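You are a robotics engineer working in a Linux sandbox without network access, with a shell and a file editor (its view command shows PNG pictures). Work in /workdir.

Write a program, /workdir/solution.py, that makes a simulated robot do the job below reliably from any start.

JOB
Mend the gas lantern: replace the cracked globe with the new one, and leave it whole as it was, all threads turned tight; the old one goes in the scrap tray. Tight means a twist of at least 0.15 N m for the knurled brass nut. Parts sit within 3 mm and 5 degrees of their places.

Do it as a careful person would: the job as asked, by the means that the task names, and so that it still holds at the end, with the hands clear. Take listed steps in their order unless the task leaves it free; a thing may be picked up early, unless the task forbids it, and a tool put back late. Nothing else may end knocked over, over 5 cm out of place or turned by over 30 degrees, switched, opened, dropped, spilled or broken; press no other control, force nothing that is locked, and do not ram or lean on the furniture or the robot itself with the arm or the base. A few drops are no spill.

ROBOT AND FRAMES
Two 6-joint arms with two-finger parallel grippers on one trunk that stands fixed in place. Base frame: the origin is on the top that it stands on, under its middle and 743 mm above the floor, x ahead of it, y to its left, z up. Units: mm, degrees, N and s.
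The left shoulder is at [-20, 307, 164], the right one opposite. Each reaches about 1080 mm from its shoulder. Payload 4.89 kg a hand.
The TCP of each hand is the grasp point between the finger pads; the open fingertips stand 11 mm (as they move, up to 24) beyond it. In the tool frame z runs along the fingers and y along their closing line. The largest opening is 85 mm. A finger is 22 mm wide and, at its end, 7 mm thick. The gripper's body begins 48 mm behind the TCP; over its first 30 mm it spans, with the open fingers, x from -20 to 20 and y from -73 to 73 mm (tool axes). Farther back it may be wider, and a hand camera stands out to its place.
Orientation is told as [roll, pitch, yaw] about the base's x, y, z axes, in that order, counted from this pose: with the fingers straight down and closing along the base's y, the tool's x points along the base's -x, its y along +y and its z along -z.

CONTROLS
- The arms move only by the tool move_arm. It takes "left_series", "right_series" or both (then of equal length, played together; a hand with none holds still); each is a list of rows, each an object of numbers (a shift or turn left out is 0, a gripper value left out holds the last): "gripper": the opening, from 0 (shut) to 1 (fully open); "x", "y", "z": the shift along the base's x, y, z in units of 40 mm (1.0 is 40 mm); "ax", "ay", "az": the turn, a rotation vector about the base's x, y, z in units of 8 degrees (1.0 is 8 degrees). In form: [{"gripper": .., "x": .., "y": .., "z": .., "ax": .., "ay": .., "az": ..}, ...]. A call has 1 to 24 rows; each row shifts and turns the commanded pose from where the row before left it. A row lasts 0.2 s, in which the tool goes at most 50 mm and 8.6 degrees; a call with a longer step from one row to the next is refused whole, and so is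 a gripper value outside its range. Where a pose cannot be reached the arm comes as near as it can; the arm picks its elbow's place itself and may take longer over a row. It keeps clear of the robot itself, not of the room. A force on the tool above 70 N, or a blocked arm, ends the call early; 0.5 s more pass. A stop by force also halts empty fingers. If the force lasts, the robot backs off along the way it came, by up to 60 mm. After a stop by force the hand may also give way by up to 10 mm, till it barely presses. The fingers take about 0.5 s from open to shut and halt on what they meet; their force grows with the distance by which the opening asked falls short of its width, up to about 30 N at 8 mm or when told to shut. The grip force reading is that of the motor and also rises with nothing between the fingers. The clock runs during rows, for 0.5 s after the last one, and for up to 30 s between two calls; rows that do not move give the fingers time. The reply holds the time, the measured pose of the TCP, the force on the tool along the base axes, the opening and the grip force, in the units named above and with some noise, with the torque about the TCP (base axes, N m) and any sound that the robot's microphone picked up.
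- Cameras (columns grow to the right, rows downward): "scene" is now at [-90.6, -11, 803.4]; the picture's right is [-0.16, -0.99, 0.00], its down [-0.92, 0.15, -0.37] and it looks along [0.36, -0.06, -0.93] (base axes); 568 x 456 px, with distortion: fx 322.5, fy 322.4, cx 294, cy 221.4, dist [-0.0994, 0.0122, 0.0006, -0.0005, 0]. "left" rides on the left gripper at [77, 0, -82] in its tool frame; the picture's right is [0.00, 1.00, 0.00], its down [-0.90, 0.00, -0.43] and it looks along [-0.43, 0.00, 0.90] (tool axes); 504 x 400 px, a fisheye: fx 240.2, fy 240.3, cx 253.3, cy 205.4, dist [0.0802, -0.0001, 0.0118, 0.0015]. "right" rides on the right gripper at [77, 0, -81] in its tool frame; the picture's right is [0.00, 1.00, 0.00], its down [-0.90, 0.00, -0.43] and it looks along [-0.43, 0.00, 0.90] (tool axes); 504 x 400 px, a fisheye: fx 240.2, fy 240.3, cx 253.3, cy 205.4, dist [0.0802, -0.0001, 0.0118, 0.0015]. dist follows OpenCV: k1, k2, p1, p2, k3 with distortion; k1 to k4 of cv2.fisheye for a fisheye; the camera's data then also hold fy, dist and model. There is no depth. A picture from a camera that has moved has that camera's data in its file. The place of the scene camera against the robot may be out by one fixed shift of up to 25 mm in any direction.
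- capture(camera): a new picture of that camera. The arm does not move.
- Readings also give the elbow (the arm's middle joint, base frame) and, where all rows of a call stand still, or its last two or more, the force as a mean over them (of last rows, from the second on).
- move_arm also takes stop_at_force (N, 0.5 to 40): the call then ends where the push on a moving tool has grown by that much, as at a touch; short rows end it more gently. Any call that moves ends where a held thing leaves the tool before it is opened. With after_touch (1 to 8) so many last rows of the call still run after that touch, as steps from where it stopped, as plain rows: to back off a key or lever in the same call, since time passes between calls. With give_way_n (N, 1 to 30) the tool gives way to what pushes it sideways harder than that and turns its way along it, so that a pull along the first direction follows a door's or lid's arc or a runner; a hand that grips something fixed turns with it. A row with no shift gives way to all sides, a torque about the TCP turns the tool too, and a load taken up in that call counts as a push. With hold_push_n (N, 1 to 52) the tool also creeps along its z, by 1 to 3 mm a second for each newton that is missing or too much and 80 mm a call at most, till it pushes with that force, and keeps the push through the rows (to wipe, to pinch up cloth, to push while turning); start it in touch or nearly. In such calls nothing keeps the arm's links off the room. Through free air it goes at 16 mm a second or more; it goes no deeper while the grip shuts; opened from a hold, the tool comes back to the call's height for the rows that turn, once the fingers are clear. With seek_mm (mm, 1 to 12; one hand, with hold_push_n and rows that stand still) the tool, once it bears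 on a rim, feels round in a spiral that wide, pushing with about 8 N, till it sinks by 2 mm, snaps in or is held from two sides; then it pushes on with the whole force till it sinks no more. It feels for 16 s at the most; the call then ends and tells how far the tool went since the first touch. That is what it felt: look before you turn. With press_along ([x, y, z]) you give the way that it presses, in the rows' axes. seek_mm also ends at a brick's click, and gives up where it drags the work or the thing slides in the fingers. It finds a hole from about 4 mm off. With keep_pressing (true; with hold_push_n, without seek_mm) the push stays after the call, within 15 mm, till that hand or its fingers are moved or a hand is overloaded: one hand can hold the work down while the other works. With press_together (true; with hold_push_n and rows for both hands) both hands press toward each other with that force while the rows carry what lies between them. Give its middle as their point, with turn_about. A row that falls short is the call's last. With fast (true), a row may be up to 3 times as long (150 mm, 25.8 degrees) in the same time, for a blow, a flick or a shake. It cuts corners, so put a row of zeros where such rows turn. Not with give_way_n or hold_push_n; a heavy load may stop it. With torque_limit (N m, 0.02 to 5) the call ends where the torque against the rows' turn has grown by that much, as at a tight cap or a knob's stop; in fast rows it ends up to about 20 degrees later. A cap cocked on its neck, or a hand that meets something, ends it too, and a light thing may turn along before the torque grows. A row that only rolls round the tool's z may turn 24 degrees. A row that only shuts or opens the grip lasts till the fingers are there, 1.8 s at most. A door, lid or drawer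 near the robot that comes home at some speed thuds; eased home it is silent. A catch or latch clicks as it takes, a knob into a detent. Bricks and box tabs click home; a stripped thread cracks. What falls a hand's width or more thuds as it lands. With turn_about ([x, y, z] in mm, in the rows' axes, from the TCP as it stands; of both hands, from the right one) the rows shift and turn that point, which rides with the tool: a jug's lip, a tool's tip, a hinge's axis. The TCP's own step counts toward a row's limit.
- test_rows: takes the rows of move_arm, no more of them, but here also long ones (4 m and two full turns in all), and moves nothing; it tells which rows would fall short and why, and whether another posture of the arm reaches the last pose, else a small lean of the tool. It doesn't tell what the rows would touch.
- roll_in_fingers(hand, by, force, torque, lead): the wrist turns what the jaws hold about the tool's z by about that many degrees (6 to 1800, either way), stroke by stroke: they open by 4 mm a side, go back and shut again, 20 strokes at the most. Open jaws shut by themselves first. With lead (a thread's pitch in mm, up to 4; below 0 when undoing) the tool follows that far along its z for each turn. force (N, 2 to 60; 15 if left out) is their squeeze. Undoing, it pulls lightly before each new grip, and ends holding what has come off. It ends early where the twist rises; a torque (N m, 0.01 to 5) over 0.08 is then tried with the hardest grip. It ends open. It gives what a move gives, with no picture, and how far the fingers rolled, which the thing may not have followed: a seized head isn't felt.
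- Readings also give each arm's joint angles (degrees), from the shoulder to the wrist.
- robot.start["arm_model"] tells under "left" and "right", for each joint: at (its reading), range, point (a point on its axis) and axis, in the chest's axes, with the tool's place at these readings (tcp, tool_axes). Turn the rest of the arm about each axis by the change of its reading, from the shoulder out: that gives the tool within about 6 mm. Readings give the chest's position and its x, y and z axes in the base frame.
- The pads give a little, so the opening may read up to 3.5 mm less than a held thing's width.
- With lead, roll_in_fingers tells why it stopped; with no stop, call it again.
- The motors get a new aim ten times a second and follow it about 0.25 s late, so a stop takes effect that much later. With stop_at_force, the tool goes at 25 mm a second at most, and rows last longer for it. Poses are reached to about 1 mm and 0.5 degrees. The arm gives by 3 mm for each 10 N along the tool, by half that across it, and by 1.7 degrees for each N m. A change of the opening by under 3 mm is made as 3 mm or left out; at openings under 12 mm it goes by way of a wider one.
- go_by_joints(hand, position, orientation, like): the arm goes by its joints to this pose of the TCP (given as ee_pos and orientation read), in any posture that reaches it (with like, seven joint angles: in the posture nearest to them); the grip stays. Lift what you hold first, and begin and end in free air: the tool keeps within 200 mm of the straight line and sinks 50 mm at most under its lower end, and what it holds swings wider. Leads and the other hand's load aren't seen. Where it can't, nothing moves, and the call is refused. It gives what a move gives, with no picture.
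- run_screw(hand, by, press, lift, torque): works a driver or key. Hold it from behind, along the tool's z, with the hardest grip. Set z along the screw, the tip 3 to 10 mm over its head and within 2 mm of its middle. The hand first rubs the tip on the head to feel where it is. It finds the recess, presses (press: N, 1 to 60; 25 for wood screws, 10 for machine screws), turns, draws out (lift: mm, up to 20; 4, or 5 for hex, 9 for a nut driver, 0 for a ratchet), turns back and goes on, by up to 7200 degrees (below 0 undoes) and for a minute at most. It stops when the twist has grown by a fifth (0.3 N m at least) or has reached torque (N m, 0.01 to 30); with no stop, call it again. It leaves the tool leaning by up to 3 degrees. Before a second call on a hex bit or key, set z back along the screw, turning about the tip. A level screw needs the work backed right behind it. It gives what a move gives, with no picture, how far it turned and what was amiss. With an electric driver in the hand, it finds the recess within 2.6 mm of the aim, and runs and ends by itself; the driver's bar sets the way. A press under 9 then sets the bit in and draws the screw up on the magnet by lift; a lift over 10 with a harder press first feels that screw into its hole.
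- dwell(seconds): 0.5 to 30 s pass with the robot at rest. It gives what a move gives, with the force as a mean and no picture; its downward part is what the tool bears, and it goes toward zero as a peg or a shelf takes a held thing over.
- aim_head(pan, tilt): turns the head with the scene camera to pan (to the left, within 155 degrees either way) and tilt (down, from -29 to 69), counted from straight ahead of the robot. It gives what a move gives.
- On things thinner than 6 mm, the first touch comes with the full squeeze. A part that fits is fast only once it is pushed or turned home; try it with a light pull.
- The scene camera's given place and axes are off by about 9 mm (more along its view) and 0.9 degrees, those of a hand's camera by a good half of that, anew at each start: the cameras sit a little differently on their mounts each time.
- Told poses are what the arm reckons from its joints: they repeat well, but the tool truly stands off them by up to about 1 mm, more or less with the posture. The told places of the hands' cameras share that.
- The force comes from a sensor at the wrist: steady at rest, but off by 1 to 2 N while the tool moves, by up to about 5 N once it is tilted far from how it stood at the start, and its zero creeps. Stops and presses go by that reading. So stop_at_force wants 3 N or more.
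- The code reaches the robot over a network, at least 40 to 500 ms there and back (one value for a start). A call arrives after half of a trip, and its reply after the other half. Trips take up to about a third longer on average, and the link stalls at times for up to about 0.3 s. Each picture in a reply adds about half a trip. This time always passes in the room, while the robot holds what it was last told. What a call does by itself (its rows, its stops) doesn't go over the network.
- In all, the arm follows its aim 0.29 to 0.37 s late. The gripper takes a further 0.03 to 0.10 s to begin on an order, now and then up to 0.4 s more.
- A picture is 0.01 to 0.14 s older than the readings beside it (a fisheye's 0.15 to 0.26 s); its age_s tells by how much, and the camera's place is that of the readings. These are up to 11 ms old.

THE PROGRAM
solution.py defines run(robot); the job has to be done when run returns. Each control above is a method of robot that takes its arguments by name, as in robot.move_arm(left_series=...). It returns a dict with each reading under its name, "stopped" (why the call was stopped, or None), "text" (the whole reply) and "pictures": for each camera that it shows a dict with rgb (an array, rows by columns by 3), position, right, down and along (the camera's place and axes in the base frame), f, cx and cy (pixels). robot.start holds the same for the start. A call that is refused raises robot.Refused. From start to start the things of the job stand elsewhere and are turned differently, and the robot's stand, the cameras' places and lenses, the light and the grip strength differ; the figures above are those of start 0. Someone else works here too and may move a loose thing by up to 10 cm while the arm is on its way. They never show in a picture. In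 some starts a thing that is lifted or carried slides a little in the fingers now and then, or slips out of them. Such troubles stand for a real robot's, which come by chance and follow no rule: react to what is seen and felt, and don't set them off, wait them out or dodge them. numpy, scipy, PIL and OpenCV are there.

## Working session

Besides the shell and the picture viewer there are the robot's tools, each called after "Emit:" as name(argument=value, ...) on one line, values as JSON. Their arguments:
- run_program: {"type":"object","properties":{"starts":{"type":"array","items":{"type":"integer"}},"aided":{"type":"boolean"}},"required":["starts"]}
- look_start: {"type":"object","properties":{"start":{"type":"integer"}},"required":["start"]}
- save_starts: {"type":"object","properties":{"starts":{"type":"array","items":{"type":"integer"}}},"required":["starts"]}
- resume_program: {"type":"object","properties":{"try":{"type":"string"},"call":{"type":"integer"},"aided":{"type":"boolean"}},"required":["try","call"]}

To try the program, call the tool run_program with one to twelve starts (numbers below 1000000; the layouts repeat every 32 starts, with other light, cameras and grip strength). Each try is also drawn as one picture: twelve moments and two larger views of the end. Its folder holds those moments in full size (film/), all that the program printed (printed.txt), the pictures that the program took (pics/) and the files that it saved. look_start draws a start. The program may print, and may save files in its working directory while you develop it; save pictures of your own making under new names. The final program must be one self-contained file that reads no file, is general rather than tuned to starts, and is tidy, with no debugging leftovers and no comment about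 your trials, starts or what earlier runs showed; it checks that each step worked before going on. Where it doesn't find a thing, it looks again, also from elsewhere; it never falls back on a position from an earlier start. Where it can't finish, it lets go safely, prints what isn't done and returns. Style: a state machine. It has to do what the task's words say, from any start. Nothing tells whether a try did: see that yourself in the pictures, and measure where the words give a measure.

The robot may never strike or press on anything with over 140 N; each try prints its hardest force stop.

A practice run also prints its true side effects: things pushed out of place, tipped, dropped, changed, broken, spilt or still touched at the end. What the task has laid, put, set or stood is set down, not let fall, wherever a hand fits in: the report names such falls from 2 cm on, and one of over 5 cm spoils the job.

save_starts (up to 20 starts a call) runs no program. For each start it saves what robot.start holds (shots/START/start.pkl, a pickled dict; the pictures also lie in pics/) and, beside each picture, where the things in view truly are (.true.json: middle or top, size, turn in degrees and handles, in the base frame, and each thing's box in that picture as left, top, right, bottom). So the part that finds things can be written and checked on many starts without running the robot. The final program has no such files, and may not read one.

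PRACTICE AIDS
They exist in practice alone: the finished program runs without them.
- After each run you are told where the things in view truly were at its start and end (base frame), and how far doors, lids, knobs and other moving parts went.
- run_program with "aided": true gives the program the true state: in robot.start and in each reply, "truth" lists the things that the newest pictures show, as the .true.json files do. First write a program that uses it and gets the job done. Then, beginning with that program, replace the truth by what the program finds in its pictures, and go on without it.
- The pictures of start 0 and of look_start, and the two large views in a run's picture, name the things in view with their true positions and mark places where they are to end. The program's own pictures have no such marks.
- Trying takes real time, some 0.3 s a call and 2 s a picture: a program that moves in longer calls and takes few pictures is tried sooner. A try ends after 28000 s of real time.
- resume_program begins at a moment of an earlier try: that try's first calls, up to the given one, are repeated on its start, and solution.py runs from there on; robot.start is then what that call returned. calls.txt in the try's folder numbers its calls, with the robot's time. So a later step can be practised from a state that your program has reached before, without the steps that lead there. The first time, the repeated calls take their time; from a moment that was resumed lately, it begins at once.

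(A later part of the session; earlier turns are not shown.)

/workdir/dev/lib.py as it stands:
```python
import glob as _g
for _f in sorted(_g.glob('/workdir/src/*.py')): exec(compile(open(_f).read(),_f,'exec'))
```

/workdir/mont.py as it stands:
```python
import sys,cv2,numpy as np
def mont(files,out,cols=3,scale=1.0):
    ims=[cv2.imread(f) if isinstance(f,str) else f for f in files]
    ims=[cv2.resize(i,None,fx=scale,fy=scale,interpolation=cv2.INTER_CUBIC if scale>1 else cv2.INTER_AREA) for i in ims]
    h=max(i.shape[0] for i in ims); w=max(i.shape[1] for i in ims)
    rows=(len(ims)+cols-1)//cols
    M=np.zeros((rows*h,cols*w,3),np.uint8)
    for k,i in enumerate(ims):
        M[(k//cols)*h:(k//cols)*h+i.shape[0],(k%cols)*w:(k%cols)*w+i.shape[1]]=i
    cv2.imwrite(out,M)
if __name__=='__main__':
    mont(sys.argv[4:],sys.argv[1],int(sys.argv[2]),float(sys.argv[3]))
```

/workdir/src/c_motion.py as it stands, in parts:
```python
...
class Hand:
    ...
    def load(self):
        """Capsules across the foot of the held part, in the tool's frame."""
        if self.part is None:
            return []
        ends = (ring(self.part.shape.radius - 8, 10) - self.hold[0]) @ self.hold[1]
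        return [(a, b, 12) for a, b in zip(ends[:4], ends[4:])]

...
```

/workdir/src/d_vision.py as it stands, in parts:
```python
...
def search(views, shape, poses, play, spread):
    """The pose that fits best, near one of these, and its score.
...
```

```bash
cd /workdir; dev/seg 016_start31 305 414 200
```

```text
305  right F5.0 726.3 176.2 115.0 236.2 -1.1 -0.1 60.5 0.4 -0.3 0.5 0.04 0.05 0.02 27.5 (branut 176 115 218 -147.0 1) 
306  right F5.0 728.1 177.1 114.9 234.5 -1.1 -0.1 60.5 0.4 -0.4 1.3 0.04 -0.02 0.01 27.5 (branut 177 115 216 -147.0 1) " 4 : TOUCH"
307 dwell seconds=0.5 729.5 (branut 177 115 217 -147.0 1) 
# 308 nut r3 v1 0.48 -0.5 -0.7 -0.9 tilt 0.1 1
309  right hold_push_n=7  732.6 176.8 114.6 234.3 -1.2 -0.1 60.5 1.8 -1.8 5.3 -0.06 -0.13 0.0 27.5 (branut 177 115 216 -147.0 1) 
310  right F5.0 734.1 176.5 114.8 234.4 -1.4 -0.2 60.5 0.7 -0.2 1.4 -0.03 -0.08 0.01 27.5 (branut 177 115 217 -148.0 2) " 3 : TOUCH"
312 capture camera=right None (branut 177 115 216 -148.0 2) taken
# 312 nut r3 v1 0.47 -0.2 -0.7 -0.2 tilt 0.2 2
313  right hold_push_n=7  738.6 176.6 114.9 234.2 -1.5 -0.4 60.4 2.4 -0.9 7.0 -0.09 -0.14 0.0 27.5  
314  right F5.0 740.4 177.1 114.8 229.4 -1.3 -0.3 60.5 1.3 -1.8 1.1 0.07 -0.01 0.01 27.5 (lantank 177 114 102 137.0 0) (newglobe 177 115 128 -123.0 0) (branut 177 115 212 -149.0 0) " 4 : TOUCH"
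315  right 742.2 176.1 115.2 230.1 -1.4 -0.2 60.5 0.0 -0.3 0.6 0.03 -0.01 -0.01 51.5 (newglobe 178 114 128 -123.0 0) (lanhood 178 114 176 133.0 0) (branut 177 114 212 -149.0 0) 
316  right 743.9 176.0 114.8 275.1 -1.4 -0.3 60.5 0.1 0.1 -0.3 -0.02 -0.01 -0.04 51.5  
# 318 nut r12 v1 0.00 -11.7 -11.0 -209.5 tilt 0.0 0
# 318 nut r2 v1 0.48 0.9 0.3 -1.7 tilt 0.0 0
# 318 lantern r12 v1 0.47 0.8 0.2 -1.5 tilt 0.1 0
# 318 STATE TIGHTEN 745.4
319  right 749.6 176.0 114.8 274.8 -1.4 -0.2 60.5 -0.1 0.2 -0.1 -0.04 -0.04 -0.03 51.5  
321  right 753.3 176.5 114.9 275.2 -0.1 0.2 -136.4 0.2 -0.3 0.6 0.03 0.03 -0.01 51.5  
# 323 lantern r12 v1 0.50 0.4 0.3 -1.5 tilt 0.1 0
324  right 758.6 176.5 114.9 275.2 -0.1 0.2 -136.4 0.1 0.0 0.6 -0.01 0.0 -0.01 51.5  
325  right F5.0 762.1 176.7 115.2 230.0 -0.1 0.2 -136.4 0.2 -0.3 0.2 0.04 0.02 0.01 51.5  
# 327 lantern r12 v1 0.48 0.2 0.1 -1.5 tilt 0.1 0
328  right 767.7 175.6 114.7 229.0 0.0 0.2 -136.4 0.4 -0.1 0.3 0.0 0.04 0.01 51.5  
329  right 769.6 175.6 114.7 229.0 -0.1 0.2 -136.4 0.4 -0.2 0.6 0.01 0.04 0.01 39.7  
330  right 771.5 175.6 114.7 229.0 -0.1 0.2 -136.4 0.5 -0.3 0.6 0.02 0.07 0.01 39.7  
331  right 772.9 176.1 114.3 229.0 -0.1 0.2 -136.5 1.4 -1.6 0.5 0.03 -0.01 -0.01 27.5 (lantank 177 115 102 137.0 0) (newglobe 177 115 128 -123.0 0) (lanhood 177 115 176 133.0 0) (branut 177 115 212 -1
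332  right hold_push_n=8 torque_limit=0.12 778.1 176.0 113.7 227.8 0.1 0.0 -95.9 0.8 -3.2 6.4 -0.06 0.06 0.01 27.5 (lantank 176 115 102 136.0 0) (newglobe 176 115 128 -124.0 0) (lanhood 176 114 176 13
333  right 780.0 175.8 115.0 226.8 0.1 -0.1 -96.0 0.2 0.3 0.4 -0.05 0.02 0.0 40.0 (lantank 176 114 102 136.0 0) (branut 176 114 211 -107.0 0) 
334  right 784.5 175.7 114.7 228.1 -0.3 0.0 -136.3 -0.3 -0.4 0.6 0.05 -0.04 0.01 40.0  
335  right 786.0 175.9 114.5 228.1 -0.3 0.0 -136.3 1.3 -1.7 0.6 0.04 0.0 -0.01 27.5 (lantank 176 115 102 136.0 0) (newglobe 176 114 128 -124.0 0) (branut 176 115 211 -107.0 0) 
336  right hold_push_n=8 torque_limit=0.12 790.8 176.2 114.6 227.0 0.0 -0.1 -95.9 -0.1 -2.3 6.7 -0.02 0.04 0.03 27.5 (branut 176 115 210 -66.0 0) 
337  right 792.6 176.2 114.5 225.0 0.0 -0.1 -96.0 0.3 -0.2 0.1 0.03 0.02 0.01 40.8  
338  right 797.1 176.3 114.8 228.4 0.0 -0.2 -136.2 0.0 -0.3 0.1 0.03 0.0 0.0 40.8  
339  right 798.6 176.4 114.6 228.5 -0.1 -0.2 -136.2 1.1 -1.8 0.8 0.07 0.02 -0.03 27.5  
340  right hold_push_n=8 torque_limit=0.12 803.3 176.1 114.7 227.3 -0.1 -0.2 -95.7 -0.3 -2.1 7.0 -0.04 -0.05 0.03 27.5 (branut 176 115 209 -25.0 0) 
341  right 805.4 176.4 115.0 226.5 -0.1 -0.2 -96.2 0.0 -0.1 0.0 0.0 -0.01 0.01 40.3  
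342  right 809.9 176.1 114.6 225.9 -0.3 -0.1 -135.8 0.3 -0.2 0.4 0.02 0.03 0.0 40.3  
343  right 811.4 176.3 114.3 226.0 -0.3 -0.1 -135.8 1.3 -1.6 0.3 0.02 0.03 0.01 27.5 (lantank 176 114 102 136.0 0) 
344  right hold_push_n=8 torque_limit=0.12 816.2 176.2 114.2 224.9 0.0 -0.1 -95.7 0.0 -2.5 7.4 0.01 0.07 0.02 27.5 (lantank 176 115 102 136.0 0) (newglobe 177 114 128 -124.0 0) (branut 176 115 208 15.
345  right 818.1 176.5 114.4 224.0 -0.1 -0.1 -95.7 0.4 -0.1 0.6 0.0 0.04 0.01 40.3  
346  right 822.5 176.0 114.2 225.2 -0.1 0.0 -135.7 0.3 -0.2 0.1 0.01 0.05 -0.01 40.3  
347  right 824.0 176.2 114.0 225.3 -0.1 0.0 -135.7 1.0 -1.2 0.2 0.03 0.03 0.0 27.5 (newglobe 176 114 128 -124.0 0) 
348  right hold_push_n=8 torque_limit=0.12 828.8 176.3 114.4 224.5 -0.2 0.1 -95.6 0.2 -2.2 7.5 -0.01 0.04 0.03 27.5 (branut 176 115 207 54.0 0) 
349  right 830.6 176.5 114.2 223.4 -0.3 0.1 -95.6 0.2 -0.6 0.5 0.07 0.02 0.01 40.8  
350  right 835.1 176.5 114.3 223.3 0.1 0.0 -135.8 0.1 -0.1 0.4 0.01 -0.01 -0.01 40.8  
351  right 836.6 176.4 114.4 223.4 0.1 0.0 -135.8 0.2 0.0 0.8 0.04 0.07 -0.01 27.5 (lantank 176 114 102 136.0 0) (branut 176 114 207 54.0 0) 
352  right hold_push_n=8 torque_limit=0.12 842.4 176.1 114.4 222.8 0.0 0.1 28.8 -0.4 -1.9 7.4 0.01 0.03 0.03 27.5 (lantank 176 115 102 136.0 0) (branut 176 115 207 -141.0 0) 
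353  right hold_push_n=8 torque_limit=0.12 846.3 176.1 114.4 222.4 -0.2 0.0 -95.6 -0.1 -1.6 7.5 -0.02 0.04 0.02 27.5 (branut 176 115 206 94.0 0) 
354  right 848.5 176.4 114.6 220.3 -0.3 0.0 -95.6 0.1 -0.4 0.4 0.05 -0.01 -0.01 40.0  
355  right 852.9 176.2 114.7 224.3 0.0 -0.1 -135.8 0.2 0.2 0.0 -0.04 0.0 -0.01 40.0  
356  right 854.4 176.3 114.5 224.5 0.0 -0.1 -135.8 0.3 -0.8 0.6 0.0 -0.04 0.0 28.0 (lantank 176 114 102 136.0 0) (branut 176 114 206 94.0 0) 
357  right hold_push_n=8 torque_limit=0.12 860.2 176.1 114.4 223.9 0.1 0.0 28.8 -0.1 -1.7 7.5 0.01 0.01 0.01 28.0 (lantank 176 115 102 136.0 0) (lanhood 176 114 176 131.0 0) (branut 176 115 206 -102.0
358  right hold_push_n=8 torque_limit=0.12 863.6 176.3 114.4 222.9 0.0 0.0 -66.3 0.0 -0.4 0.4 0.06 0.02 -0.12 28.0 (lantank 176 114 102 138.0 0) (newglobe 176 114 128 -122.0 0) (lanhood 176 114 176 13
359  right 865.5 176.1 114.7 224.9 0.0 0.0 -66.2 -0.1 -0.4 -0.1 0.06 -0.03 0.0 40.0  
360  right 867.8 176.0 114.7 223.5 0.0 0.0 -6.3 0.1 -0.3 0.1 0.02 0.01 0.01 40.0  
361  right 869.2 175.9 114.3 223.5 0.0 0.0 -6.3 -0.2 -2.1 0.5 0.01 0.01 0.02 27.5  
362  right 870.5 175.9 114.3 223.4 0.1 0.0 -6.3 -1.0 -3.1 11.8 -0.09 0.05 0.01 27.5  
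363  right 871.8 176.3 114.1 223.0 0.1 -0.1 -9.8 -0.6 -2.8 9.4 -0.04 0.04 0.09 27.5  
364  right 873.1 176.4 114.1 222.6 0.1 -0.1 -13.6 -0.7 -2.8 9.1 -0.03 -0.01 0.22 27.5 (branut 176 114 206 166.0 0) 
365  right 874.3 176.3 114.6 222.2 0.2 -0.2 -17.9 -0.7 -2.2 7.1 0.0 0.01 0.17 27.5 (lantank 176 115 102 134.0 0) (newglobe 176 114 128 -126.0 0) (lanhood 176 113 176 129.0 0) (branut 176 115 206 168.0
366  right 875.6 176.3 114.6 222.2 0.2 -0.2 -21.7 -1.2 -2.2 7.2 0.0 -0.02 0.19 27.5 (branut 176 115 206 164.0 0) 
367  right 876.9 176.2 114.6 222.2 0.2 -0.2 -25.7 -1.4 -2.4 7.7 -0.02 -0.01 0.24 27.5 (lantank 176 115 102 133.0 0) (branut 176 115 206 160.0 0) 
368  right 878.1 176.3 114.9 221.9 0.1 0.0 -29.7 -1.2 -1.9 7.3 -0.04 -0.03 0.23 27.5 (newglobe 176 114 128 -127.0 0) (lanhood 176 114 176 129.0 0) (branut 176 115 206 158.0 0) 
369  right 879.4 176.5 115.2 221.6 0.2 0.0 -33.6 -0.3 -1.1 7.0 0.03 0.05 0.27 27.5 (lantank 176 115 102 131.0 0) (newglobe 176 115 128 -129.0 0) (lanhood 176 114 176 127.0 0) (branut 176 115 206 155.0
370  right 880.7 176.6 115.0 221.4 0.3 0.1 -37.7 -0.4 -2.2 7.3 -0.09 0.04 0.19 27.5 (lantank 176 115 102 129.0 0) (newglobe 176 115 128 -131.0 0) (lanhood 176 114 176 124.0 0) (branut 176 115 206 153.
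371  right 882.0 176.9 115.1 221.3 0.3 0.2 -41.8 0.3 0.5 6.4 -0.04 0.07 0.2 27.5 (lantank 176 116 102 126.0 0) (newglobe 176 115 128 -134.0 0) (lanhood 176 114 176 121.0 0) (branut 176 116 206 149.0 0
372  right 883.2 176.3 115.2 221.2 0.2 -0.3 -45.4 -1.6 1.1 4.7 0.11 -0.07 0.15 27.5 (lantank 176 116 102 123.0 0) (newglobe 176 115 128 -137.0 0) (lanhood 175 114 176 119.0 0) (branut 176 116 206 147.
373  right 884.5 176.3 115.1 221.4 0.2 0.0 -49.5 1.6 -0.9 4.5 0.05 -0.02 0.18 28.0 (lantank 176 116 102 120.0 0) (newglobe 176 115 128 -140.0 0) (lanhood 176 114 176 115.0 0) (branut 176 116 206 143.0
374  right 885.8 176.6 114.4 221.0 0.2 0.1 -53.7 -0.1 -0.6 4.9 -0.02 0.1 0.2 28.0 (lantank 176 115 102 117.0 0) (newglobe 176 114 128 -143.0 0) (lanhood 176 114 176 113.0 0) (branut 176 115 206 140.0 
375  right 887.1 176.6 114.8 220.8 0.3 0.1 -57.8 -0.3 -1.3 4.7 0.01 0.03 0.21 28.0 (lantank 176 115 102 114.0 0) (newglobe 176 115 128 -146.0 0) (lanhood 176 114 176 109.0 0) (branut 176 115 206 137.0
376  right 888.5 176.5 115.1 220.7 0.3 0.1 -61.8 -0.4 -1.0 5.1 -0.06 0.05 0.2 28.0 (lantank 176 116 102 113.0 0) (branut 176 116 206 137.0 0) 
377  right 889.8 176.4 115.2 220.4 0.3 0.1 -66.0 -0.7 -1.8 5.3 0.02 0.01 0.17 28.0 (lanhood 176 115 176 109.0 0) 
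378  right 891.7 176.6 114.6 220.2 0.3 0.2 -66.2 -0.1 0.0 0.5 -0.03 -0.03 -0.01 40.0 (newglobe 176 115 128 -147.0 0) (lanhood 176 114 176 109.0 0) 
379  right 896.2 176.4 114.6 222.3 0.1 -0.3 -136.3 0.0 -0.1 0.4 0.01 0.0 -0.02 40.0  
380  right 897.7 176.1 114.8 222.5 0.0 -0.3 -136.3 -1.6 0.7 0.9 0.05 0.0 -0.04 28.0 (lantank 176 115 102 113.0 0) (branut 176 115 206 137.0 0) 
381  right hold_push_n=8 torque_limit=0.12 899.7 176.4 114.9 221.1 0.0 -0.2 -146.6 -0.1 -0.5 0.5 0.04 -0.02 -0.09 27.5 (lantank 177 115 102 115.0 0) (newglobe 176 114 128 -144.0 0) (lanhood 176 114 17
382  right 901.7 176.3 114.9 221.1 0.0 -0.2 -146.6 0.0 -0.3 0.2 0.03 -0.03 -0.02 40.3  
# 382 STATE RECOVER 901.7
384  right 905.4 176.4 115.0 274.9 0.0 -0.1 -146.6 -0.2 -0.2 -0.3 0.01 -0.03 -0.03 40.3  
# 384 STATE TIGHTEN 905.4
385  right 906.9 176.3 114.9 275.1 0.0 -0.1 -146.6 0.2 -0.2 -0.2 0.01 0.01 -0.01 52.5  
387  right 909.3 177.6 114.8 268.7 0.0 -0.2 -136.3 0.2 -0.4 0.3 0.05 0.01 -0.01 52.5  
# 389 lantern r12 v1 0.52 -0.6 -0.0 -1.5 tilt 0.1 0
390  right 915.0 177.6 115.9 268.7 0.0 -0.2 -136.3 -0.1 -0.5 0.3 0.06 -0.04 0.0 52.5  
391  right F5.0 918.5 177.0 116.3 223.1 0.0 -0.2 -136.3 0.5 -0.1 0.5 0.01 0.06 -0.01 52.5  
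# 393 lantern r12 v1 0.50 -0.7 -0.6 -1.5 tilt 0.1 0
394  right 924.1 177.0 115.3 223.1 0.0 -0.2 -136.3 0.2 0.0 0.2 -0.02 0.02 -0.02 52.5  
395  right 926.0 177.0 115.3 223.2 0.0 -0.1 -136.3 0.2 0.1 0.4 -0.02 0.03 -0.01 40.3  
396  right 927.9 177.1 115.3 223.2 0.0 -0.1 -136.3 0.1 0.0 0.2 -0.02 0.01 -0.01 40.3  
397  right 929.4 176.9 115.4 223.3 0.0 -0.2 -136.3 -0.2 0.3 0.7 -0.02 0.03 0.02 27.5 (lantank 177 115 102 116.0 0) 
398  right hold_push_n=8 torque_limit=0.12 931.2 177.0 115.1 222.1 0.0 -0.1 -143.2 0.0 -0.6 0.1 0.07 0.0 -0.03 27.5 (lantank 176 115 102 121.0 0) (newglobe 176 114 128 -139.0 0) (lanhood 176 114 176 1
399  right 933.1 177.2 115.1 221.0 0.0 -0.1 -143.2 0.4 -0.5 0.4 0.06 0.04 0.0 40.3  
400  right 935.0 177.2 115.2 222.3 0.0 -0.1 -136.1 -0.1 -0.1 0.4 0.01 -0.01 -0.01 40.3  
401  right 936.5 177.1 115.1 222.4 0.0 -0.1 -136.1 -0.4 -0.5 0.9 0.01 -0.06 -0.01 27.5  
402  right 937.8 177.1 115.2 222.4 0.0 -0.1 -136.1 -1.0 -2.3 9.9 -0.03 0.02 -0.04 27.5  
403  right 939.0 177.3 115.3 222.0 0.0 0.1 -139.7 -0.3 -2.0 9.1 0.06 0.01 0.09 27.2  
404  right 940.6 177.6 115.4 221.4 0.0 0.2 -143.7 -0.6 -1.6 9.2 -0.01 0.03 0.19 27.5  
405  right 941.9 177.5 115.5 221.3 -0.1 0.1 -147.7 1.8 -1.5 7.3 0.07 0.12 0.19 27.5 (lantank 176 115 102 117.0 0) (newglobe 176 114 128 -142.0 0) (lanhood 176 114 176 113.0 0) (branut 176 115 206 140.
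406  right 943.1 177.7 115.9 221.2 -0.1 0.2 -151.6 -0.2 -1.4 6.6 0.01 0.04 0.29 27.5 (lantank 176 116 102 114.0 0) (newglobe 176 115 128 -146.0 0) (lanhood 176 114 176 110.0 0) (branut 176 116 206 137
407  right 944.5 177.5 115.2 221.0 -0.2 0.0 -155.7 -0.5 -1.5 7.5 -0.07 0.01 0.27 27.5 (lantank 176 115 102 112.0 0) (newglobe 176 114 128 -148.0 0) (lanhood 176 114 176 108.0 0) (branut 176 115 206 13
408  right 946.4 177.3 115.3 219.8 -0.2 0.1 -156.4 0.0 -0.3 0.2 0.02 -0.01 0.0 52.5  
409  right 948.0 177.1 115.1 267.9 -0.2 0.1 -156.3 -0.2 -0.6 0.0 0.09 -0.02 -0.03 52.5  
410  right 949.7 177.1 115.1 267.8 -0.2 0.1 -156.4 -0.1 -0.6 -0.1 0.08 -0.02 -0.03 0.0  
412  right 951.5 175.4 113.8 263.5 -0.2 0.1 -156.4 0.3 -0.3 0.3 0.03 0.04 0.0 0.0  
413  right F4.0 955.1 175.2 113.8 237.6 -0.2 0.0 -156.3 0.5 -0.1 1.5 0.02 0.04 0.01 0.0  " 13 : TOUCH"
414  right 956.6 175.2 113.8 265.1 -0.2 0.1 -156.4 0.2 -0.5 -0.4 0.07 0.02 -0.02 0.0  
# 414 STATE INSPECT 956.6
```

```bash
cd /workdir; dev/seg 016_start31 238 256 200; echo; dev/seg 016_start25 220 242 220
```

```text
238  left F5.0 537.3 177.7 113.7 171.2 0.3 0.7 -118.8 0.9 1.1 -0.7 -0.15 0.12 0.01 57.3 (newglobe 178 114 133 -123.0 0) 
239  left F5.0 539.4 177.9 113.5 166.0 0.3 0.7 -118.8 0.7 0.7 0.9 -0.11 0.09 0.0 57.3 (newglobe 178 114 128 -123.0 0) " 5 : TOUCH"
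240  left 541.2 177.8 113.6 166.4 0.3 0.7 -118.8 1.0 0.7 -0.1 -0.1 0.13 0.01 82.9  
241  left 543.9 177.2 114.2 312.7 0.3 0.7 -118.8 0.7 0.6 -0.4 -0.08 0.09 -0.01 82.9  
# 243 new_globe r12 v1 0.11 19.5 18.2 -99.6 tilt 13.5 0
# 243 new_globe r2 v1 0.57 0.2 -0.1 -1.7 tilt 0.0 0
# 243 lantern r12 v1 0.36 0.5 0.5 -1.5 tilt 0.1 0
# 243 STATE FIT_HOOD 545.4
244  right 549.4 263.9 -665.9 681.1 -0.1 0.0 115.9 0.3 -0.2 0.3 0.04 0.05 -0.04 60.0  
# 244 TRAVEL right False   90.1  640.4   93.5 -122.6    0.     0. 
# 244 TRAVEL right False   90.1  640.4   93.5 -107.6    0.     0. 
# 244 TRAVEL right False  90.1 640.4  93.5 -92.6   0.    0. 
# 244 TRAVEL right False  90.1 640.4  93.5 -62.6   0.    0. 
# 244 TRAVEL right False  90.1 640.4  93.5 -17.6   0.    0. 
# 244 TRAVEL right False  90.1 640.4  93.5  87.4   0.    0. 
# 244 TRAVEL right False  90.1 640.4  93.5 147.4   0.    0. 
# 244 TRAVEL right False   89.8  638.5   95.3 -107.3    7.4   13. 
# 244 TRAVEL right False  90.4 641.4  95.3 -93.   -3.8 -14.5
# 244 TRAVEL right False  89.8 643.1  95.3 147.6 -10.7  10.5
# 244 TRAVEL right False  89.4 640.4  96.  103.   -0.2  30. 
# 244 STATE RECOVER 549.4
246  left 582.5 177.3 114.1 312.6 0.3 0.7 -118.8 0.4 1.0 -0.6 -0.14 0.05 0.0 82.9  
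# 246 STATE FIT_HOOD 582.5
247  right 584.0 263.9 -665.9 681.1 -0.1 0.0 115.9 0.5 -0.2 0.2 0.04 0.07 -0.03 60.0  
# 247 TRAVEL right False   90.1  640.4   93.5 -122.6    0.     0. 
# 247 TRAVEL right False   90.1  640.4   93.5 -107.6    0.     0. 
# 247 TRAVEL right False  90.1 640.4  93.5 -92.6   0.    0. 
# 247 TRAVEL right False  90.1 640.4  93.5 -62.6   0.    0. 
# 247 TRAVEL right False  90.1 640.4  93.5 -17.6   0.    0. 
# 247 TRAVEL right False  90.1 640.4  93.5  87.4   0.    0. 
# 247 TRAVEL right False  90.1 640.4  93.5 147.4   0.    0. 
# 247 TRAVEL right False   89.8  638.5   95.3 -107.3    7.4   13. 
# 247 TRAVEL right False  90.4 641.4  95.3 -93.   -3.8 -14.5
# 247 TRAVEL right False  89.8 643.1  95.3 147.6 -10.7  10.5
# 247 TRAVEL right False  89.4 640.4  96.  103.   -0.2  30. 
# 247 STATE RECOVER 584.0
249  left 617.1 177.3 114.1 312.6 0.3 0.7 -118.8 0.4 1.0 -0.4 -0.14 0.06 0.0 82.9  
# 249 STATE FIT_HOOD 617.1
250  right 618.6 263.9 -665.9 681.1 -0.1 0.0 115.9 0.3 -0.2 0.3 0.05 0.04 -0.03 60.0  
252  left 624.1 -74.1 245.9 431.3 0.1 0.0 -164.2 0.9 1.0 -0.3 -0.13 0.13 0.0 82.9  
# 252 SLIP left True -127.5  220.   430.   -74.5    0.     0. 
254  right 630.6 509.6 -241.7 380.1 -0.2 0.1 -70.8 0.0 -0.5 0.4 0.07 -0.01 -0.01 60.0  
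255  right 635.8 58.3 219.9 93.8 -0.1 0.1 90.6 0.1 -0.1 -0.1 0.04 0.03 0.0 60.0  

# 221 hood r12 v1 0.47 -0.3 0.7 0.2 tilt 0.2 0
222  left 442.1 20.0 -201.1 45.4 0.1 0.1 -179.8 0.6 0.1 0.1 -0.02 0.12 0.03 60.0  
223  left 443.7 20.0 -201.0 45.4 0.1 0.0 -179.8 0.4 -0.1 0.3 -0.01 0.08 0.02 37.7  
# 225 hood r3 v1 0.53 -0.3 0.0 0.3 tilt 0.3 0
226  left 448.1 19.9 -200.9 55.0 0.1 0.0 -179.8 0.8 0.0 -0.9 0.0 0.12 -0.01 37.7 (lanhood 20 -201 30 81.0 0) 
227  left 449.8 19.9 -200.8 100.4 0.1 0.1 -179.8 0.7 -0.1 -0.6 0.0 0.11 0.0 22.1 (lanhood 23 -200 20 75.0 0)  3 : the held thing left the tool; the commanded pose is now the measured one
# 227 STATE RECOVER 449.8
229  left 453.6 19.9 -200.8 100.1 0.1 0.1 -179.8 0.5 -0.1 -0.8 0.01 0.07 0.0 60.0  
230  left 454.8 19.9 -200.8 100.1 0.1 0.1 -179.8 0.8 0.1 -0.5 -0.01 0.12 -0.01 60.0  
231  left 456.2 19.9 -200.8 100.1 0.1 0.1 -179.8 0.9 0.1 -0.6 -0.02 0.14 0.0 85.2  
233  left 458.7 19.5 -201.1 289.3 0.2 -0.2 -171.1 0.9 -0.2 -0.7 0.01 0.12 0.0 85.2  
# 235 hood r12 v1 0.55 -0.0 -0.4 -0.7 tilt 0.1 0
# 235 STATE FIT_HOOD 460.0
236  left 462.7 19.6 -201.2 288.9 0.2 -0.2 -171.1 1.1 -0.1 -0.8 0.0 0.13 0.01 60.0  
238  left 465.1 23.4 -200.9 99.2 -0.1 -0.1 -179.8 1.2 0.0 0.1 0.0 0.19 0.03 60.0 (lanhood 7 -225 20 76.0 0) 
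239 dwell seconds=0.5 466.4 (lanhood -28 -278 20 77.0 0) 
# 240 hood r12 v1 0.03 46.4 71.7 -5.1 tilt 2.4 0
# 240 STATE RECOVER 466.4
242  left 471.1 23.3 -200.9 99.2 -0.1 -0.1 -179.9 0.9 0.4 -0.1 -0.07 0.13 0.02 60.0  
# 242 STATE FIT_HOOD 471.1
```

```bash
cd /workdir; cat > dev/tight.py <<'E'
import sys,re,glob,ast
for d in sorted(sum([glob.glob(f'/workdir/runs/{a}*') for a in sys.argv[1:]],[])):
    try: L=open(d+'/calls.log').read().split('\n')
    except Exception: continue
    on=False; out=[]; yaw=None;y0=None
    for l in L:
        m=re.search(r"'lantank', \[[^\]]*\], ([-\d.]+)",l)
        if m: yaw=float(m[1]); y0=yaw if y0 is None else y0
        if 'STATE' in l: on='TIGHTEN' in l; go=False
        if on and 'move_arm' in l:
            v=re.findall(r'\[([-\d., ]+)\]',l)[:4]; v=[[float(x) for x in s.split(',')] for s in v]
            if 'torque_limit' in l: go='stopped' in l; out+=['|T%+.0f'%(yaw-y0)] if go else []
            elif go and v[2][2]>3: out.append('%.1f/%.0f/%d'%(v[0][2]%10,v[2][2],v[3][2]*100))
    if out: print(d[-7:],*out,'tank%+.0f'%(yaw-y0))
E
python dev/tight.py 015 016
```

```text
start17 |T+5 3.6/10/-7 3.1/9/7 2.7/7/16 2.6/7/26 2.4/7/30 tank+2
start18 |T+0 4.9/10/1 4.9/12/19 4.9/12/24 4.9/13/30 4.9/12/31 tank+0
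_start9 |T+3 1.4/11/-1 0.6/8/13 0.0/8/9 9.6/6/8 9.2/7/12 8.9/4/19 8.9/3/13 8.9/5/26 8.8/4/26 tank-5
start13 |T+7 5.7/11/0 5.1/10/19 4.4/8/17 3.9/7/14 4.1/5/13 3.8/5/15 3.7/6/21 3.6/5/28 3.4/6/31 tank+1
start19 |T-2 6.8/10/-2 6.8/10/19 6.7/10/22 6.6/10/28 6.5/9/28 tank-3
start23 |T+1 7.3/11/0 7.3/11/23 7.3/12/25 7.3/11/33 tank+1
start25 |T+1 9.1/10/2 8.7/8/7 8.5/7/20 8.4/7/25 8.4/7/33 8.3/7/31 tank-2
start28 |T+0 4.3/10/2 3.9/9/16 3.8/8/22 3.8/8/24 3.7/8/31 3.6/8/33 tank-2
start29 |T+1 6.8/10/2 6.8/10/17 6.7/10/21 6.4/10/23 5.5/9/23 5.3/8/27 5.1/7/28 tank-2
start31 |T+2 3.4/12/1 3.0/9/9 2.6/9/22 2.2/7/17 2.2/7/19 2.2/8/24 1.9/7/23 1.6/7/27 1.4/7/19 1.3/6/20 1.2/5/15 1.4/4/18 1.0/5/20 0.8/5/21 0.7/5/20 0.4/5/17 |T-21 |T-15 2.4/10/-4 2.0/9/9 1.4/9/19 1.3/7/19 1.2/7/28 1.0/8/27 tank-24
```

```bash
cd /workdir; cat > dev/tight2.py <<'E'
import sys,re,glob,ast
for d in sorted(sum([glob.glob(f'/workdir/runs/{a}') for a in sys.argv[1:]],[])):
    L=open(d+'/calls.log').read().split('\n')
    on=False; Y={}
    print(d)
    for l in L:
        for k in('lantank','branut'):
            m=re.search(r"'%s', \[[^\]]*\], ([-\d.]+)"%k,l)
            if m: Y[k]=float(m[1])
        if 'STATE' in l: on='TIGHTEN' in l; go=False
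        if on and 'move_arm' in l:
            v=re.findall(r'\[([-\d., ]+)\]',l)[:4]; v=[[float(x) for x in s.split(',')] for s in v]
            if 'torque_limit' in l: go='stopped' in l
            if go: print(' ',l.split()[0],'z',v[0][2],'hand',v[1][2],'F',v[2],'T',v[3][2],'tank',Y['lantank'],'nut-tank',(Y['branut']-Y['lantank'])%360,'nut-hand %.0f'%((Y['branut']-v[1][2])%360))
E
python dev/tight2.py 016_start13 015_start9 016_start28 016_start23
```

```text
/workdir/runs/015_start9
  320 z 219.9 hand 176.5 F [-0.1, 0.2, -0.2] T -0.19 tank 100.0 nut-tank 44.0 nut-hand 328
  321 z 221.4 hand 176.7 F [0.2, -0.3, -0.5] T -0.03 tank 100.0 nut-tank 44.0 nut-hand 327
  322 z 221.3 hand -123.3 F [-0.1, 0.5, -0.2] T -0.03 tank 100.0 nut-tank 44.0 nut-hand 267
  323 z 221.4 hand -123.3 F [0.4, 0.6, 0.1] T -0.01 tank 100.0 nut-tank 44.0 nut-hand 267
  324 z 221.4 hand -123.3 F [-1.0, 2.5, 11.1] T -0.01 tank 100.0 nut-tank 44.0 nut-hand 267
  325 z 220.6 hand -126.8 F [-0.8, 1.8, 8.0] T 0.13 tank 100.0 nut-tank 44.0 nut-hand 271
  326 z 220.0 hand -130.7 F [-1.0, 1.0, 7.8] T 0.09 tank 100.0 nut-tank 44.0 nut-hand 275
  327 z 219.6 hand -134.8 F [-0.6, 1.3, 5.6] T 0.08 tank 100.0 nut-tank 44.0 nut-hand 279
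  328 z 219.2 hand -138.7 F [0.0, 0.9, 6.8] T 0.12 tank 100.0 nut-tank 44.0 nut-hand 283
  329 z 218.9 hand -142.8 F [-0.2, 1.0, 4.4] T 0.19 tank 100.0 nut-tank 44.0 nut-hand 287
  330 z 218.9 hand -146.4 F [1.8, 0.4, 3.3] T 0.13 tank 97.0 nut-tank 44.0 nut-hand 287
  331 z 218.9 hand -150.7 F [-0.1, 0.4, 4.9] T 0.26 tank 95.0 nut-tank 42.0 nut-hand 288
  332 z 218.8 hand -154.5 F [-0.3, 0.0, 4.4] T 0.26 tank 92.0 nut-tank 42.0 nut-hand 288
  333 z 218.7 hand -155.2 F [0.5, 0.0, 0.0] T -0.03 tank 92.0 nut-tank 41.0 nut-hand 288
  334 z 268.7 hand -155.2 F [0.5, 0.2, -0.8] T -0.05 tank 92.0 nut-tank 41.0 nut-hand 288
/workdir/runs/016_start13
  468 z 224.8 hand -78.4 F [0.4, 0.1, 0.7] T -0.19 tank 77.0 nut-tank 348.0 nut-hand 143
  469 z 224.8 hand -78.3 F [0.5, -0.1, 0.1] T -0.01 tank 77.0 nut-tank 349.0 nut-hand 144
  470 z 225.4 hand -18.2 F [0.6, -0.3, 0.3] T 0.0 tank 77.0 nut-tank 349.0 nut-hand 84
  471 z 225.8 hand -18.2 F [0.1, -0.1, 0.2] T 0.01 tank 77.0 nut-tank 349.0 nut-hand 84
  472 z 225.7 hand -18.2 F [-1.8, -2.6, 10.9] T 0.0 tank 77.0 nut-tank 349.0 nut-hand 84
  473 z 225.1 hand -21.7 F [-0.7, -1.5, 10.0] T 0.19 tank 77.0 nut-tank 348.0 nut-hand 87
  474 z 224.4 hand -25.7 F [-0.7, -1.7, 7.7] T 0.17 tank 77.0 nut-tank 348.0 nut-hand 91
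  475 z 223.9 hand -29.7 F [-0.7, -1.6, 7.3] T 0.14 tank 77.0 nut-tank 348.0 nut-hand 95
  476 z 224.1 hand -33.6 F [-0.6, -1.2, 4.7] T 0.13 tank 77.0 nut-tank 348.0 nut-hand 99
  477 z 223.8 hand -37.4 F [-0.3, -1.0, 4.9] T 0.15 tank 77.0 nut-tank 348.0 nut-hand 102
  478 z 223.7 hand -41.6 F [-0.6, -1.1, 5.7] T 0.21 tank 77.0 nut-tank 348.0 nut-hand 107
  479 z 223.6 hand -45.4 F [0.0, -0.7, 5.4] T 0.28 tank 75.0 nut-tank 347.0 nut-hand 107
  480 z 223.4 hand -49.6 F [-0.2, -0.7, 6.3] T 0.31 tank 72.0 nut-tank 346.0 nut-hand 108
  481 z 223.2 hand -50.0 F [0.1, 0.4, 0.8] T 0.01 tank 71.0 nut-tank 347.0 nut-hand 108
  482 z 277.6 hand -50.0 F [0.2, 0.1, 0.5] T -0.02 tank 71.0 nut-tank 347.0 nut-hand 108
  483 z 277.5 hand -50.0 F [0.1, 0.2, 0.5] T -0.01 tank 71.0 nut-tank 347.0 nut-hand 108
  485 z 267.4 hand -50.0 F [0.5, -0.1, 0.4] T 0.02 tank 71.0 nut-tank 347.0 nut-hand 108
  486 z 239.6 hand -50.0 F [0.5, 0.1, 1.7] T 0.02 tank 71.0 nut-tank 347.0 nut-hand 108
  487 z 267.4 hand -50.0 F [-0.2, 0.3, 0.1] T -0.01 tank 71.0 nut-tank 347.0 nut-hand 108
/workdir/runs/016_start23
  335 z 226.1 hand -176.2 F [-0.5, -0.4, 1.0] T -0.16 tank 60.0 nut-tank 296.0 nut-hand 172
  336 z 228.1 hand -175.7 F [-0.3, 0.3, 0.6] T -0.01 tank 60.0 nut-tank 296.0 nut-hand 172
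  337 z 227.2 hand -115.6 F [-0.2, 0.1, 0.5] T -0.01 tank 60.0 nut-tank 296.0 nut-hand 112
  338 z 227.3 hand -115.6 F [0.9, -0.7, 0.8] T 0.0 tank 60.0 nut-tank 296.0 nut-hand 112
  339 z 227.3 hand -115.6 F [-1.3, 1.8, 11.2] T 0.0 tank 60.0 nut-tank 296.0 nut-hand 112
  340 z 227.3 hand -119.3 F [-1.0, 1.9, 10.8] T 0.23 tank 60.0 nut-tank 292.0 nut-hand 111
  341 z 227.3 hand -123.2 F [-1.4, 2.6, 12.2] T 0.25 tank 60.0 nut-tank 288.0 nut-hand 111
  342 z 227.3 hand -127.3 F [-1.4, 2.0, 10.9] T 0.33 tank 60.0 nut-tank 284.0 nut-hand 111
  343 z 227.3 hand -127.9 F [0.1, 0.3, -0.1] T 0.0 tank 60.0 nut-tank 284.0 nut-hand 112
  344 z 278.1 hand -127.9 F [0.2, 0.2, 0.3] T -0.02 tank 60.0 nut-tank 284.0 nut-hand 112
  345 z 278.0 hand -127.9 F [0.2, -0.1, 0.1] T -0.02 tank 60.0 nut-tank 284.0 nut-hand 112
  347 z 268.2 hand -127.9 F [0.1, -0.2, 0.7] T 0.01 tank 60.0 nut-tank 284.0 nut-hand 112
  348 z 242.7 hand -127.9 F [-0.7, 0.4, 1.6] T 0.0 tank 60.0 nut-tank 284.0 nut-hand 112
  349 z 269.1 hand -127.9 F [-0.3, 0.4, 0.4] T -0.01 tank 60.0 nut-tank 284.0 nut-hand 112
/workdir/runs/016_start28
  310 z 222.3 hand -174.5 F [0.3, 0.4, 1.3] T -0.15 tank 147.0 nut-tank 347.0 nut-hand 308
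  311 z 224.5 hand -174.1 F [0.3, 0.1, 0.5] T 0.01 tank 147.0 nut-tank 347.0 nut-hand 308
  312 z 224.1 hand -114.0 F [-0.4, -0.2, 0.7] T 0.01 tank 147.0 nut-tank 347.0 nut-hand 248
  313 z 224.3 hand -114.1 F [0.5, -0.1, 0.8] T 0.0 tank 147.0 nut-tank 347.0 nut-hand 248
  314 z 224.3 hand -114.1 F [-0.8, 1.7, 9.8] T 0.02 tank 147.0 nut-tank 347.0 nut-hand 248
  315 z 223.9 hand -117.8 F [-0.9, 1.0, 9.3] T 0.16 tank 147.0 nut-tank 347.0 nut-hand 252
  316 z 223.8 hand -121.6 F [-0.4, 1.0, 7.9] T 0.22 tank 147.0 nut-tank 347.0 nut-hand 256
  317 z 223.8 hand -125.4 F [-0.9, 0.9, 7.7] T 0.24 tank 147.0 nut-tank 347.0 nut-hand 259
  318 z 223.7 hand -129.6 F [-1.3, 0.8, 7.8] T 0.31 tank 147.0 nut-tank 347.0 nut-hand 264
  319 z 223.6 hand -133.4 F [-0.4, 0.5, 7.7] T 0.33 tank 147.0 nut-tank 347.0 nut-hand 267
  320 z 223.5 hand -134.0 F [0.3, 0.0, 0.2] T 0.0 tank 147.0 nut-tank 347.0 nut-hand 268
  321 z 275.5 hand -134.0 F [-0.2, 0.2, 0.2] T -0.01 tank 147.0 nut-tank 347.0 nut-hand 268
  322 z 275.4 hand -134.0 F [0.1, 0.5, 0.2] T 0.0 tank 147.0 nut-tank 347.0 nut-hand 268
  324 z 265.7 hand -134.0 F [0.1, 0.2, 0.7] T 0.01 tank 147.0 nut-tank 347.0 nut-hand 268
  325 z 238.9 hand -134.0 F [0.1, 0.0, 1.6] T 0.02 tank 147.0 nut-tank 347.0 nut-hand 268
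  326 z 265.7 hand -134.0 F [0.0, -0.2, 0.1] T -0.01 tank 147.0 nut-tank 347.0 nut-hand 268
```

```bash
cd /workdir; cat > dev/loose.py <<'E'
import sys,re,glob,ast
for d in sorted(sum([glob.glob(f'/workdir/runs/{a}*') for a in sys.argv[1:]],[])):
    try: L=open(d+'/calls.log').read().split('\n')
    except Exception: continue
    on=False; Y={}; out=[]; prev=None
    for l in L:
        P=dict(Y)
        for k in('lantank','branut'):
            m=re.search(r"'%s', \[([^\]]*)\], ([-\d.]+)"%k,l)
            if m: Y[k]=float(m[2]); Y[k+'z']=float(m[1].split(',')[2])
        if 'STATE' in l: on='UNSCREW' in l
        if on and 'move_arm' in l:
            v=re.findall(r'\[([-\d., ]+)\]',l)[:4]; v=[[float(x) for x in s.split(',')] for s in v]
            if 'hold_push' in l: out.append('[dz %.1f F %.0f tank %+.0f nut %+.0f]'%(v[0][2]-prev[0][2],v[2][2],Y['lantank']-P['lantank'],(Y['branut']-P['branut'])%360))
            elif Y['branut']!=P['branut'] and abs(v[1][2]-prev[1][2])>5: out.append('%.0f/%+.0f/%+.0f'%(v[2][2],Y['lantank']-P['lantank'],(Y['branut']-P['branut']-v[1][2]+prev[1][2]+180)%360-180))
            prev=v
    if out: print(d[-7:],*out)
E
python dev/loose.py 015 016; dev/seg 016_start21 128 150 180 | cut -c1-200 | head -40
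```

```text
start17 [dz -2.4 F 15 tank +1 nut +37] -6/+0/+0 -6/+0/+0 -6/+0/+0 -6/+0/-0 -6/+0/-1 -3/+0/+0 -1/+0/+0
start18 [dz -0.7 F 14 tank +0 nut +54] -3/+0/-0 -2/+0/+0 -6/+1/-1 -2/+0/+0 -2/+0/-0 -6/+0/-0 -0/+0/-1
_start9 [dz -4.0 F 16 tank +2 nut +31] -2/+1/-0 -3/+0/+0 -7/+0/+0 -6/+0/+0 -3/+0/-1 -6/+0/-0 -1/+0/+0
start13 [dz -1.2 F 15 tank +0 nut +57] -5/+1/-0 -2/+2/+0 -6/+0/+0 -6/+0/-0 -3/+0/-1 -6/+0/-1 0/+0/+0
start19 [dz -0.7 F 16 tank +0 nut +52] -6/+0/-1 -6/+0/+0 -3/+0/+0 -2/+0/-0 -3/+0/+0 -3/+0/+0 -0/+0/+0
start21 [dz -4.1 F 17 tank +0 nut +39] -7/+0/+1 -6/+0/+0 -4/+0/-0 -7/+0/-0 -7/+0/-1 -4/+0/-1 -1/+0/-0 [dz -6.9 F 12 tank +24 nut +24] [dz -5.1 F 13 tank +38 nut +38] -1/-65/-24
start23 [dz -2.3 F 15 tank +1 nut +44] -6/+1/-0 -3/+0/+0 -6/+0/+0 -6/+0/-1 -6/+0/-0 -3/+0/+0 -1/+0/-0
start25 [dz -2.5 F 14 tank +0 nut +41] -7/+0/+1 -4/+0/+0 -3/+0/+0 -6/+0/+0 -6/+0/+0 -6/+0/-1 -2/+0/+0
start28 [dz 0.0 F 15 tank +0 nut +59] -3/+0/+0 -2/+0/+0 -2/+0/-1 -3/+0/-0 -3/+0/+0 -5/+0/+0 0/+0/+0
start29 [dz -3.8 F 16 tank +0 nut +36] -2/+0/+0 -2/+0/+0 -3/+0/-1 -6/+0/+0 -2/+0/-0 -6/+0/-1 -0/+0/+0
start31 [dz -3.5 F 15 tank +0 nut +44] -3/+1/-0 -3/+0/+1 -2/+0/-1 -3/+0/-1 -3/+1/+0 -3/+0/-1 -0/+0/+0
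128  right 299.4 189.2 -43.5 219.5 -0.2 -0.2 -48.4 -0.5 0.1 -0.3 -0.01 -0.07 -0.01 40.3 (lantank 190 -43 101 116.0 0) (lanhood 190 -43 175 117.0 0) (branut 190 -43 211 -130.0 0) (c
# 128 STATE RECOVER 299.4
130  right 303.2 188.9 -43.5 272.6 -0.1 -0.2 -48.4 -0.1 0.5 -1.0 -0.09 0.0 -0.02 40.3  
# 130 STATE UNSCREW 303.2
131  right 304.9 188.9 -43.5 272.4 -0.1 -0.2 -48.4 -0.2 0.8 -1.0 -0.12 -0.02 -0.02 52.4  
133  right 307.3 189.1 -43.4 272.4 -0.1 -0.2 -108.6 -0.3 -0.2 -1.1 0.03 -0.03 -0.02 52.4  
# 135 lantern r12 v1 0.48 -0.6 -0.7 -1.4 tilt 0.1 0
136  right 312.7 189.3 -44.5 272.6 -0.1 -0.3 -108.5 -0.6 -0.2 -0.8 0.03 -0.08 -0.03 52.4  
137  right F5.0 316.2 189.1 -44.3 227.3 -0.1 -0.3 -108.5 -0.1 0.3 -0.3 -0.04 0.0 0.0 52.4  
# 139 lantern r12 v1 0.48 -0.5 -0.6 -1.4 tilt 0.1 0
140  right 321.7 189.5 -44.5 228.2 -0.1 -0.3 -108.5 -0.2 0.1 -0.5 -0.02 -0.01 0.0 52.4  
141  right 323.5 189.1 -43.7 228.3 -0.2 -0.3 -108.5 -1.1 -0.8 0.1 -0.11 0.09 -0.02 28.0 (craglobe 191 -44 127 117.0 0) 
142  right hold_push_n=15 326.9 190.0 -43.4 223.2 0.1 0.0 -49.3 -0.8 -1.5 13.0 -0.02 0.01 -0.3 27.7 (lantank 190 -43 101 154.0 0) (lanhood 189 -44 175 144.0 0) (branut 190 -43 211 
143  right 328.8 190.0 -44.3 222.0 0.1 0.0 -48.7 -0.8 -0.4 -0.4 0.07 -0.1 -0.01 40.3 (craglobe 189 -43 127 156.0 0) 
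144  right 331.2 190.1 -44.3 228.0 0.0 -0.3 -108.8 -0.4 -0.5 -0.7 0.08 -0.05 -0.02 40.3  
145  right 332.8 189.1 -43.9 228.1 0.0 -0.3 -108.8 -2.4 0.5 -0.2 0.05 -0.07 -0.01 28.0 (craglobe 189 -44 127 156.0 0) 
146  right 337.7 189.3 -43.9 230.1 -0.2 -0.2 -148.5 -0.2 0.0 -0.8 0.0 -0.04 -0.01 27.7 (lantank 191 -43 101 89.0 0) (lanhood 192 -43 175 72.0 0) (branut 191 -43 215 -156.0 0) (crag
147  right 339.5 189.3 -43.9 232.0 -0.1 -0.2 -148.5 -0.6 -0.2 -1.3 0.02 -0.09 -0.02 27.7 (branut 191 -43 217 -156.0 0) 
# 149 nut r3 v1 0.32 -0.5 -0.4 -1.3 tilt 0.9 0
150  right 344.2 188.9 -44.0 241.4 -0.1 -0.2 -148.5 -0.6 -0.2 -2.0 0.02 -0.07 -0.01 27.7 (branut 191 -43 226 -156.0 0) 
```

```bash
cd /workdir; ls runs/016_start22 runs/016_start26 runs/016_start24 | head -90 | tr '\n' ' '; ls shots | tr '\n' ' '; cat dev/lay.py | head -40; python - <<'E'
import json,glob,collections
c=collections.Counter()
for f in glob.glob('/workdir/shots/*/pics/*scene.true.json'):
    d=json.load(open(f)); d=d if isinstance(d,list) else d.get('things',d)
    for t in d: c[t['name']]+=1
print(c)
E
```

```text
runs/016_start22: calls.log calls.txt film film.png pics printed.txt solution.py v002_LOOK_ROUND.pkl v006_LOOK_ROUND.pkl v010_LOOK_ROUND.pkl v014_LOOK_ROUND.pkl v018_LOOK_ROUND.pkl v022_LOOK_ROUND.pkl v026_LOOK_ROUND.pkl v030_LOOK_ROUND.pkl v037_CALIBRATE.pkl v041_CALIBRATE.pkl v045_CALIBRATE.pkl v049_CALIBRATE.pkl v053_CALIBRATE.pkl v057_CALIBRATE.pkl  runs/016_start24: calls.log calls.txt film film.png pics printed.txt solution.py v002_LOOK_ROUND.pkl v006_LOOK_ROUND.pkl v010_LOOK_ROUND.pkl v014_LOOK_ROUND.pkl v018_LOOK_ROUND.pkl v022_LOOK_ROUND.pkl v026_LOOK_ROUND.pkl v030_LOOK_ROUND.pkl v037_CALIBRATE.pkl v041_CALIBRATE.pkl v045_CALIBRATE.pkl v049_CALIBRATE.pkl v053_CALIBRATE.pkl v057_CALIBRATE.pkl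  runs/016_start26: calls.log calls.txt film film.png pics printed.txt solution.py v002_LOOK_ROUND.pkl v006_LOOK_ROUND.pkl v010_LOOK_ROUND.pkl v014_LOOK_ROUND.pkl v018_LOOK_ROUND.pkl v022_LOOK_ROUND.pkl v026_LOOK_ROUND.pkl v030_LOOK_ROUND.pkl v037_CALIBRATE.pkl v041_CALIBRATE.pkl v045_CALIBRATE.pkl v049_CALIBRATE.pkl v053_CALIBRATE.pkl v057_CALIBRATE.pkl v069_FIND_THINGS.pkl v073_FIND_THINGS.pkl v077_FIND_THINGS.pkl v081_FIND_THINGS.pkl v085_FIND_THINGS.pkl v089_FIND_THINGS.pkl 0 1 10 11 12 13 14 15 16 17 18 19 2 20 21 22 23 24 25 26 27 28 29 3 30 31 32 33 34 38 4 5 6 7 8 9 from lib import *
import pickle,json,glob,sys,time
np.set_printoptions(precision=1,suppress=True,linewidth=200)
LEAF={0:(-201,-227,111),1:(-213,-164,103),2:(-247,-97,78),3:(-248,68,83),4:(-172,26,98),5:(-245,16,79),6:(461,103,-65),7:(234,297,52),8:(-247,-126,65),9:(-215,-181,80),10:(-190,-109,78),11:(453,-9,-82),12:(-180,-140,91),13:(-200,139,74),14:(-175,-21,100),15:(-251,84,95),16:(-206,117,100),20:(173,-260,130),27:(-234,-62,85)}
def truth(n):
    T={}
    for k in (n,n+32):
        for f in glob.glob(f'/workdir/shots/{k}/pics/*.true.json'):
            for t in json.load(open(f))['things']: T.setdefault(t['name'],t)
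    for f in glob.glob(f'/workdir/runs/0[01][019]_start{n}/v01[01]*pkl')[:1]:
        for k,t in pickle.load(open(f,'rb'))['truth'].items(): T.setdefault(k,t)
    return T
class Fake:
    class Refused(Exception): pass
    def __init__(s,n): s.start=pickle.load(open(f'/workdir/shots/{n}/start.pkl','rb'))
def setup(n,robot=None):
    T=truth(n); w=Worker(robot or Fake(n)); sc=w.scene
    z0=sc.table=T['gas lantern tank']['foot_top_z'][0]
    sc.lantern.pose=upright(at_height(T['gas lantern tank']['centre'],z0)); sc.restack()
    if 'lantern scrap' in T: sc.tray.pose=upright(at_height(T['lantern scrap']['top'],z0),T['lantern scrap']['yaw'])
    if 'new globe' in T: sc.new_globe.pose=upright(np.array(T['new globe']['centre'])-35*UP)
    if n in LEAF: sc.leaflet=tent(at_height(LEAF[n],z0),LEAF[n][2],420,193,(53,264),5)
    return w
if __name__=='__main__':
  for n in range(32):
    try: w=setup(n)
    except KeyError as e: print(n,'no',e); continue
    sc=w.scene; out='%2d L%s'%(n,sc.lantern.pose[:2].astype(int))
    for h in w.rig.hands:
        out+=' | %4d %4d %3d'%w.rig.free_arc(h,(230,275,400),85)
        for p in (sc.old_globe.pose,None if sc.tray.pose is None else sc.tray_spots()[0],sc.new_globe.pose):
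            part=sc.new_globe if p is sc.new_globe.pose else sc.old_globe
            out+='   ? ' if p is None else ' %2d/%2d'%(len(w.rig.options(h,part,p,part.hold(0))),sum(len(w.rig.options(h,part,p,part.hold(q))) for q in (15,-15,30,-30)))
    print(out)
Counter({'gas lantern tank': 36, 'new globe': 36, 'lantern hood': 36, 'knurled brass nut': 36, 'cracked globe': 36, 'lantern scrap': 36, 'lantern leaflet': 5, 'keep carton short first flap': 3, 'spare globe board': 2, 'scrap tray': 1})
```

```bash
cd /workdir; python - <<'E'
import cv2,sys
sys.path.insert(0,'.')
from mont import mont
ims=[cv2.imread(f'shots/{n}/pics/000_{c}.png') for n,c in ((22,'scene'),(24,'scene'),(26,'scene'),(0,'scene'))]
mont(ims,'tmp/m1.png',2,1.3)
E
```

```text
(no output)
```

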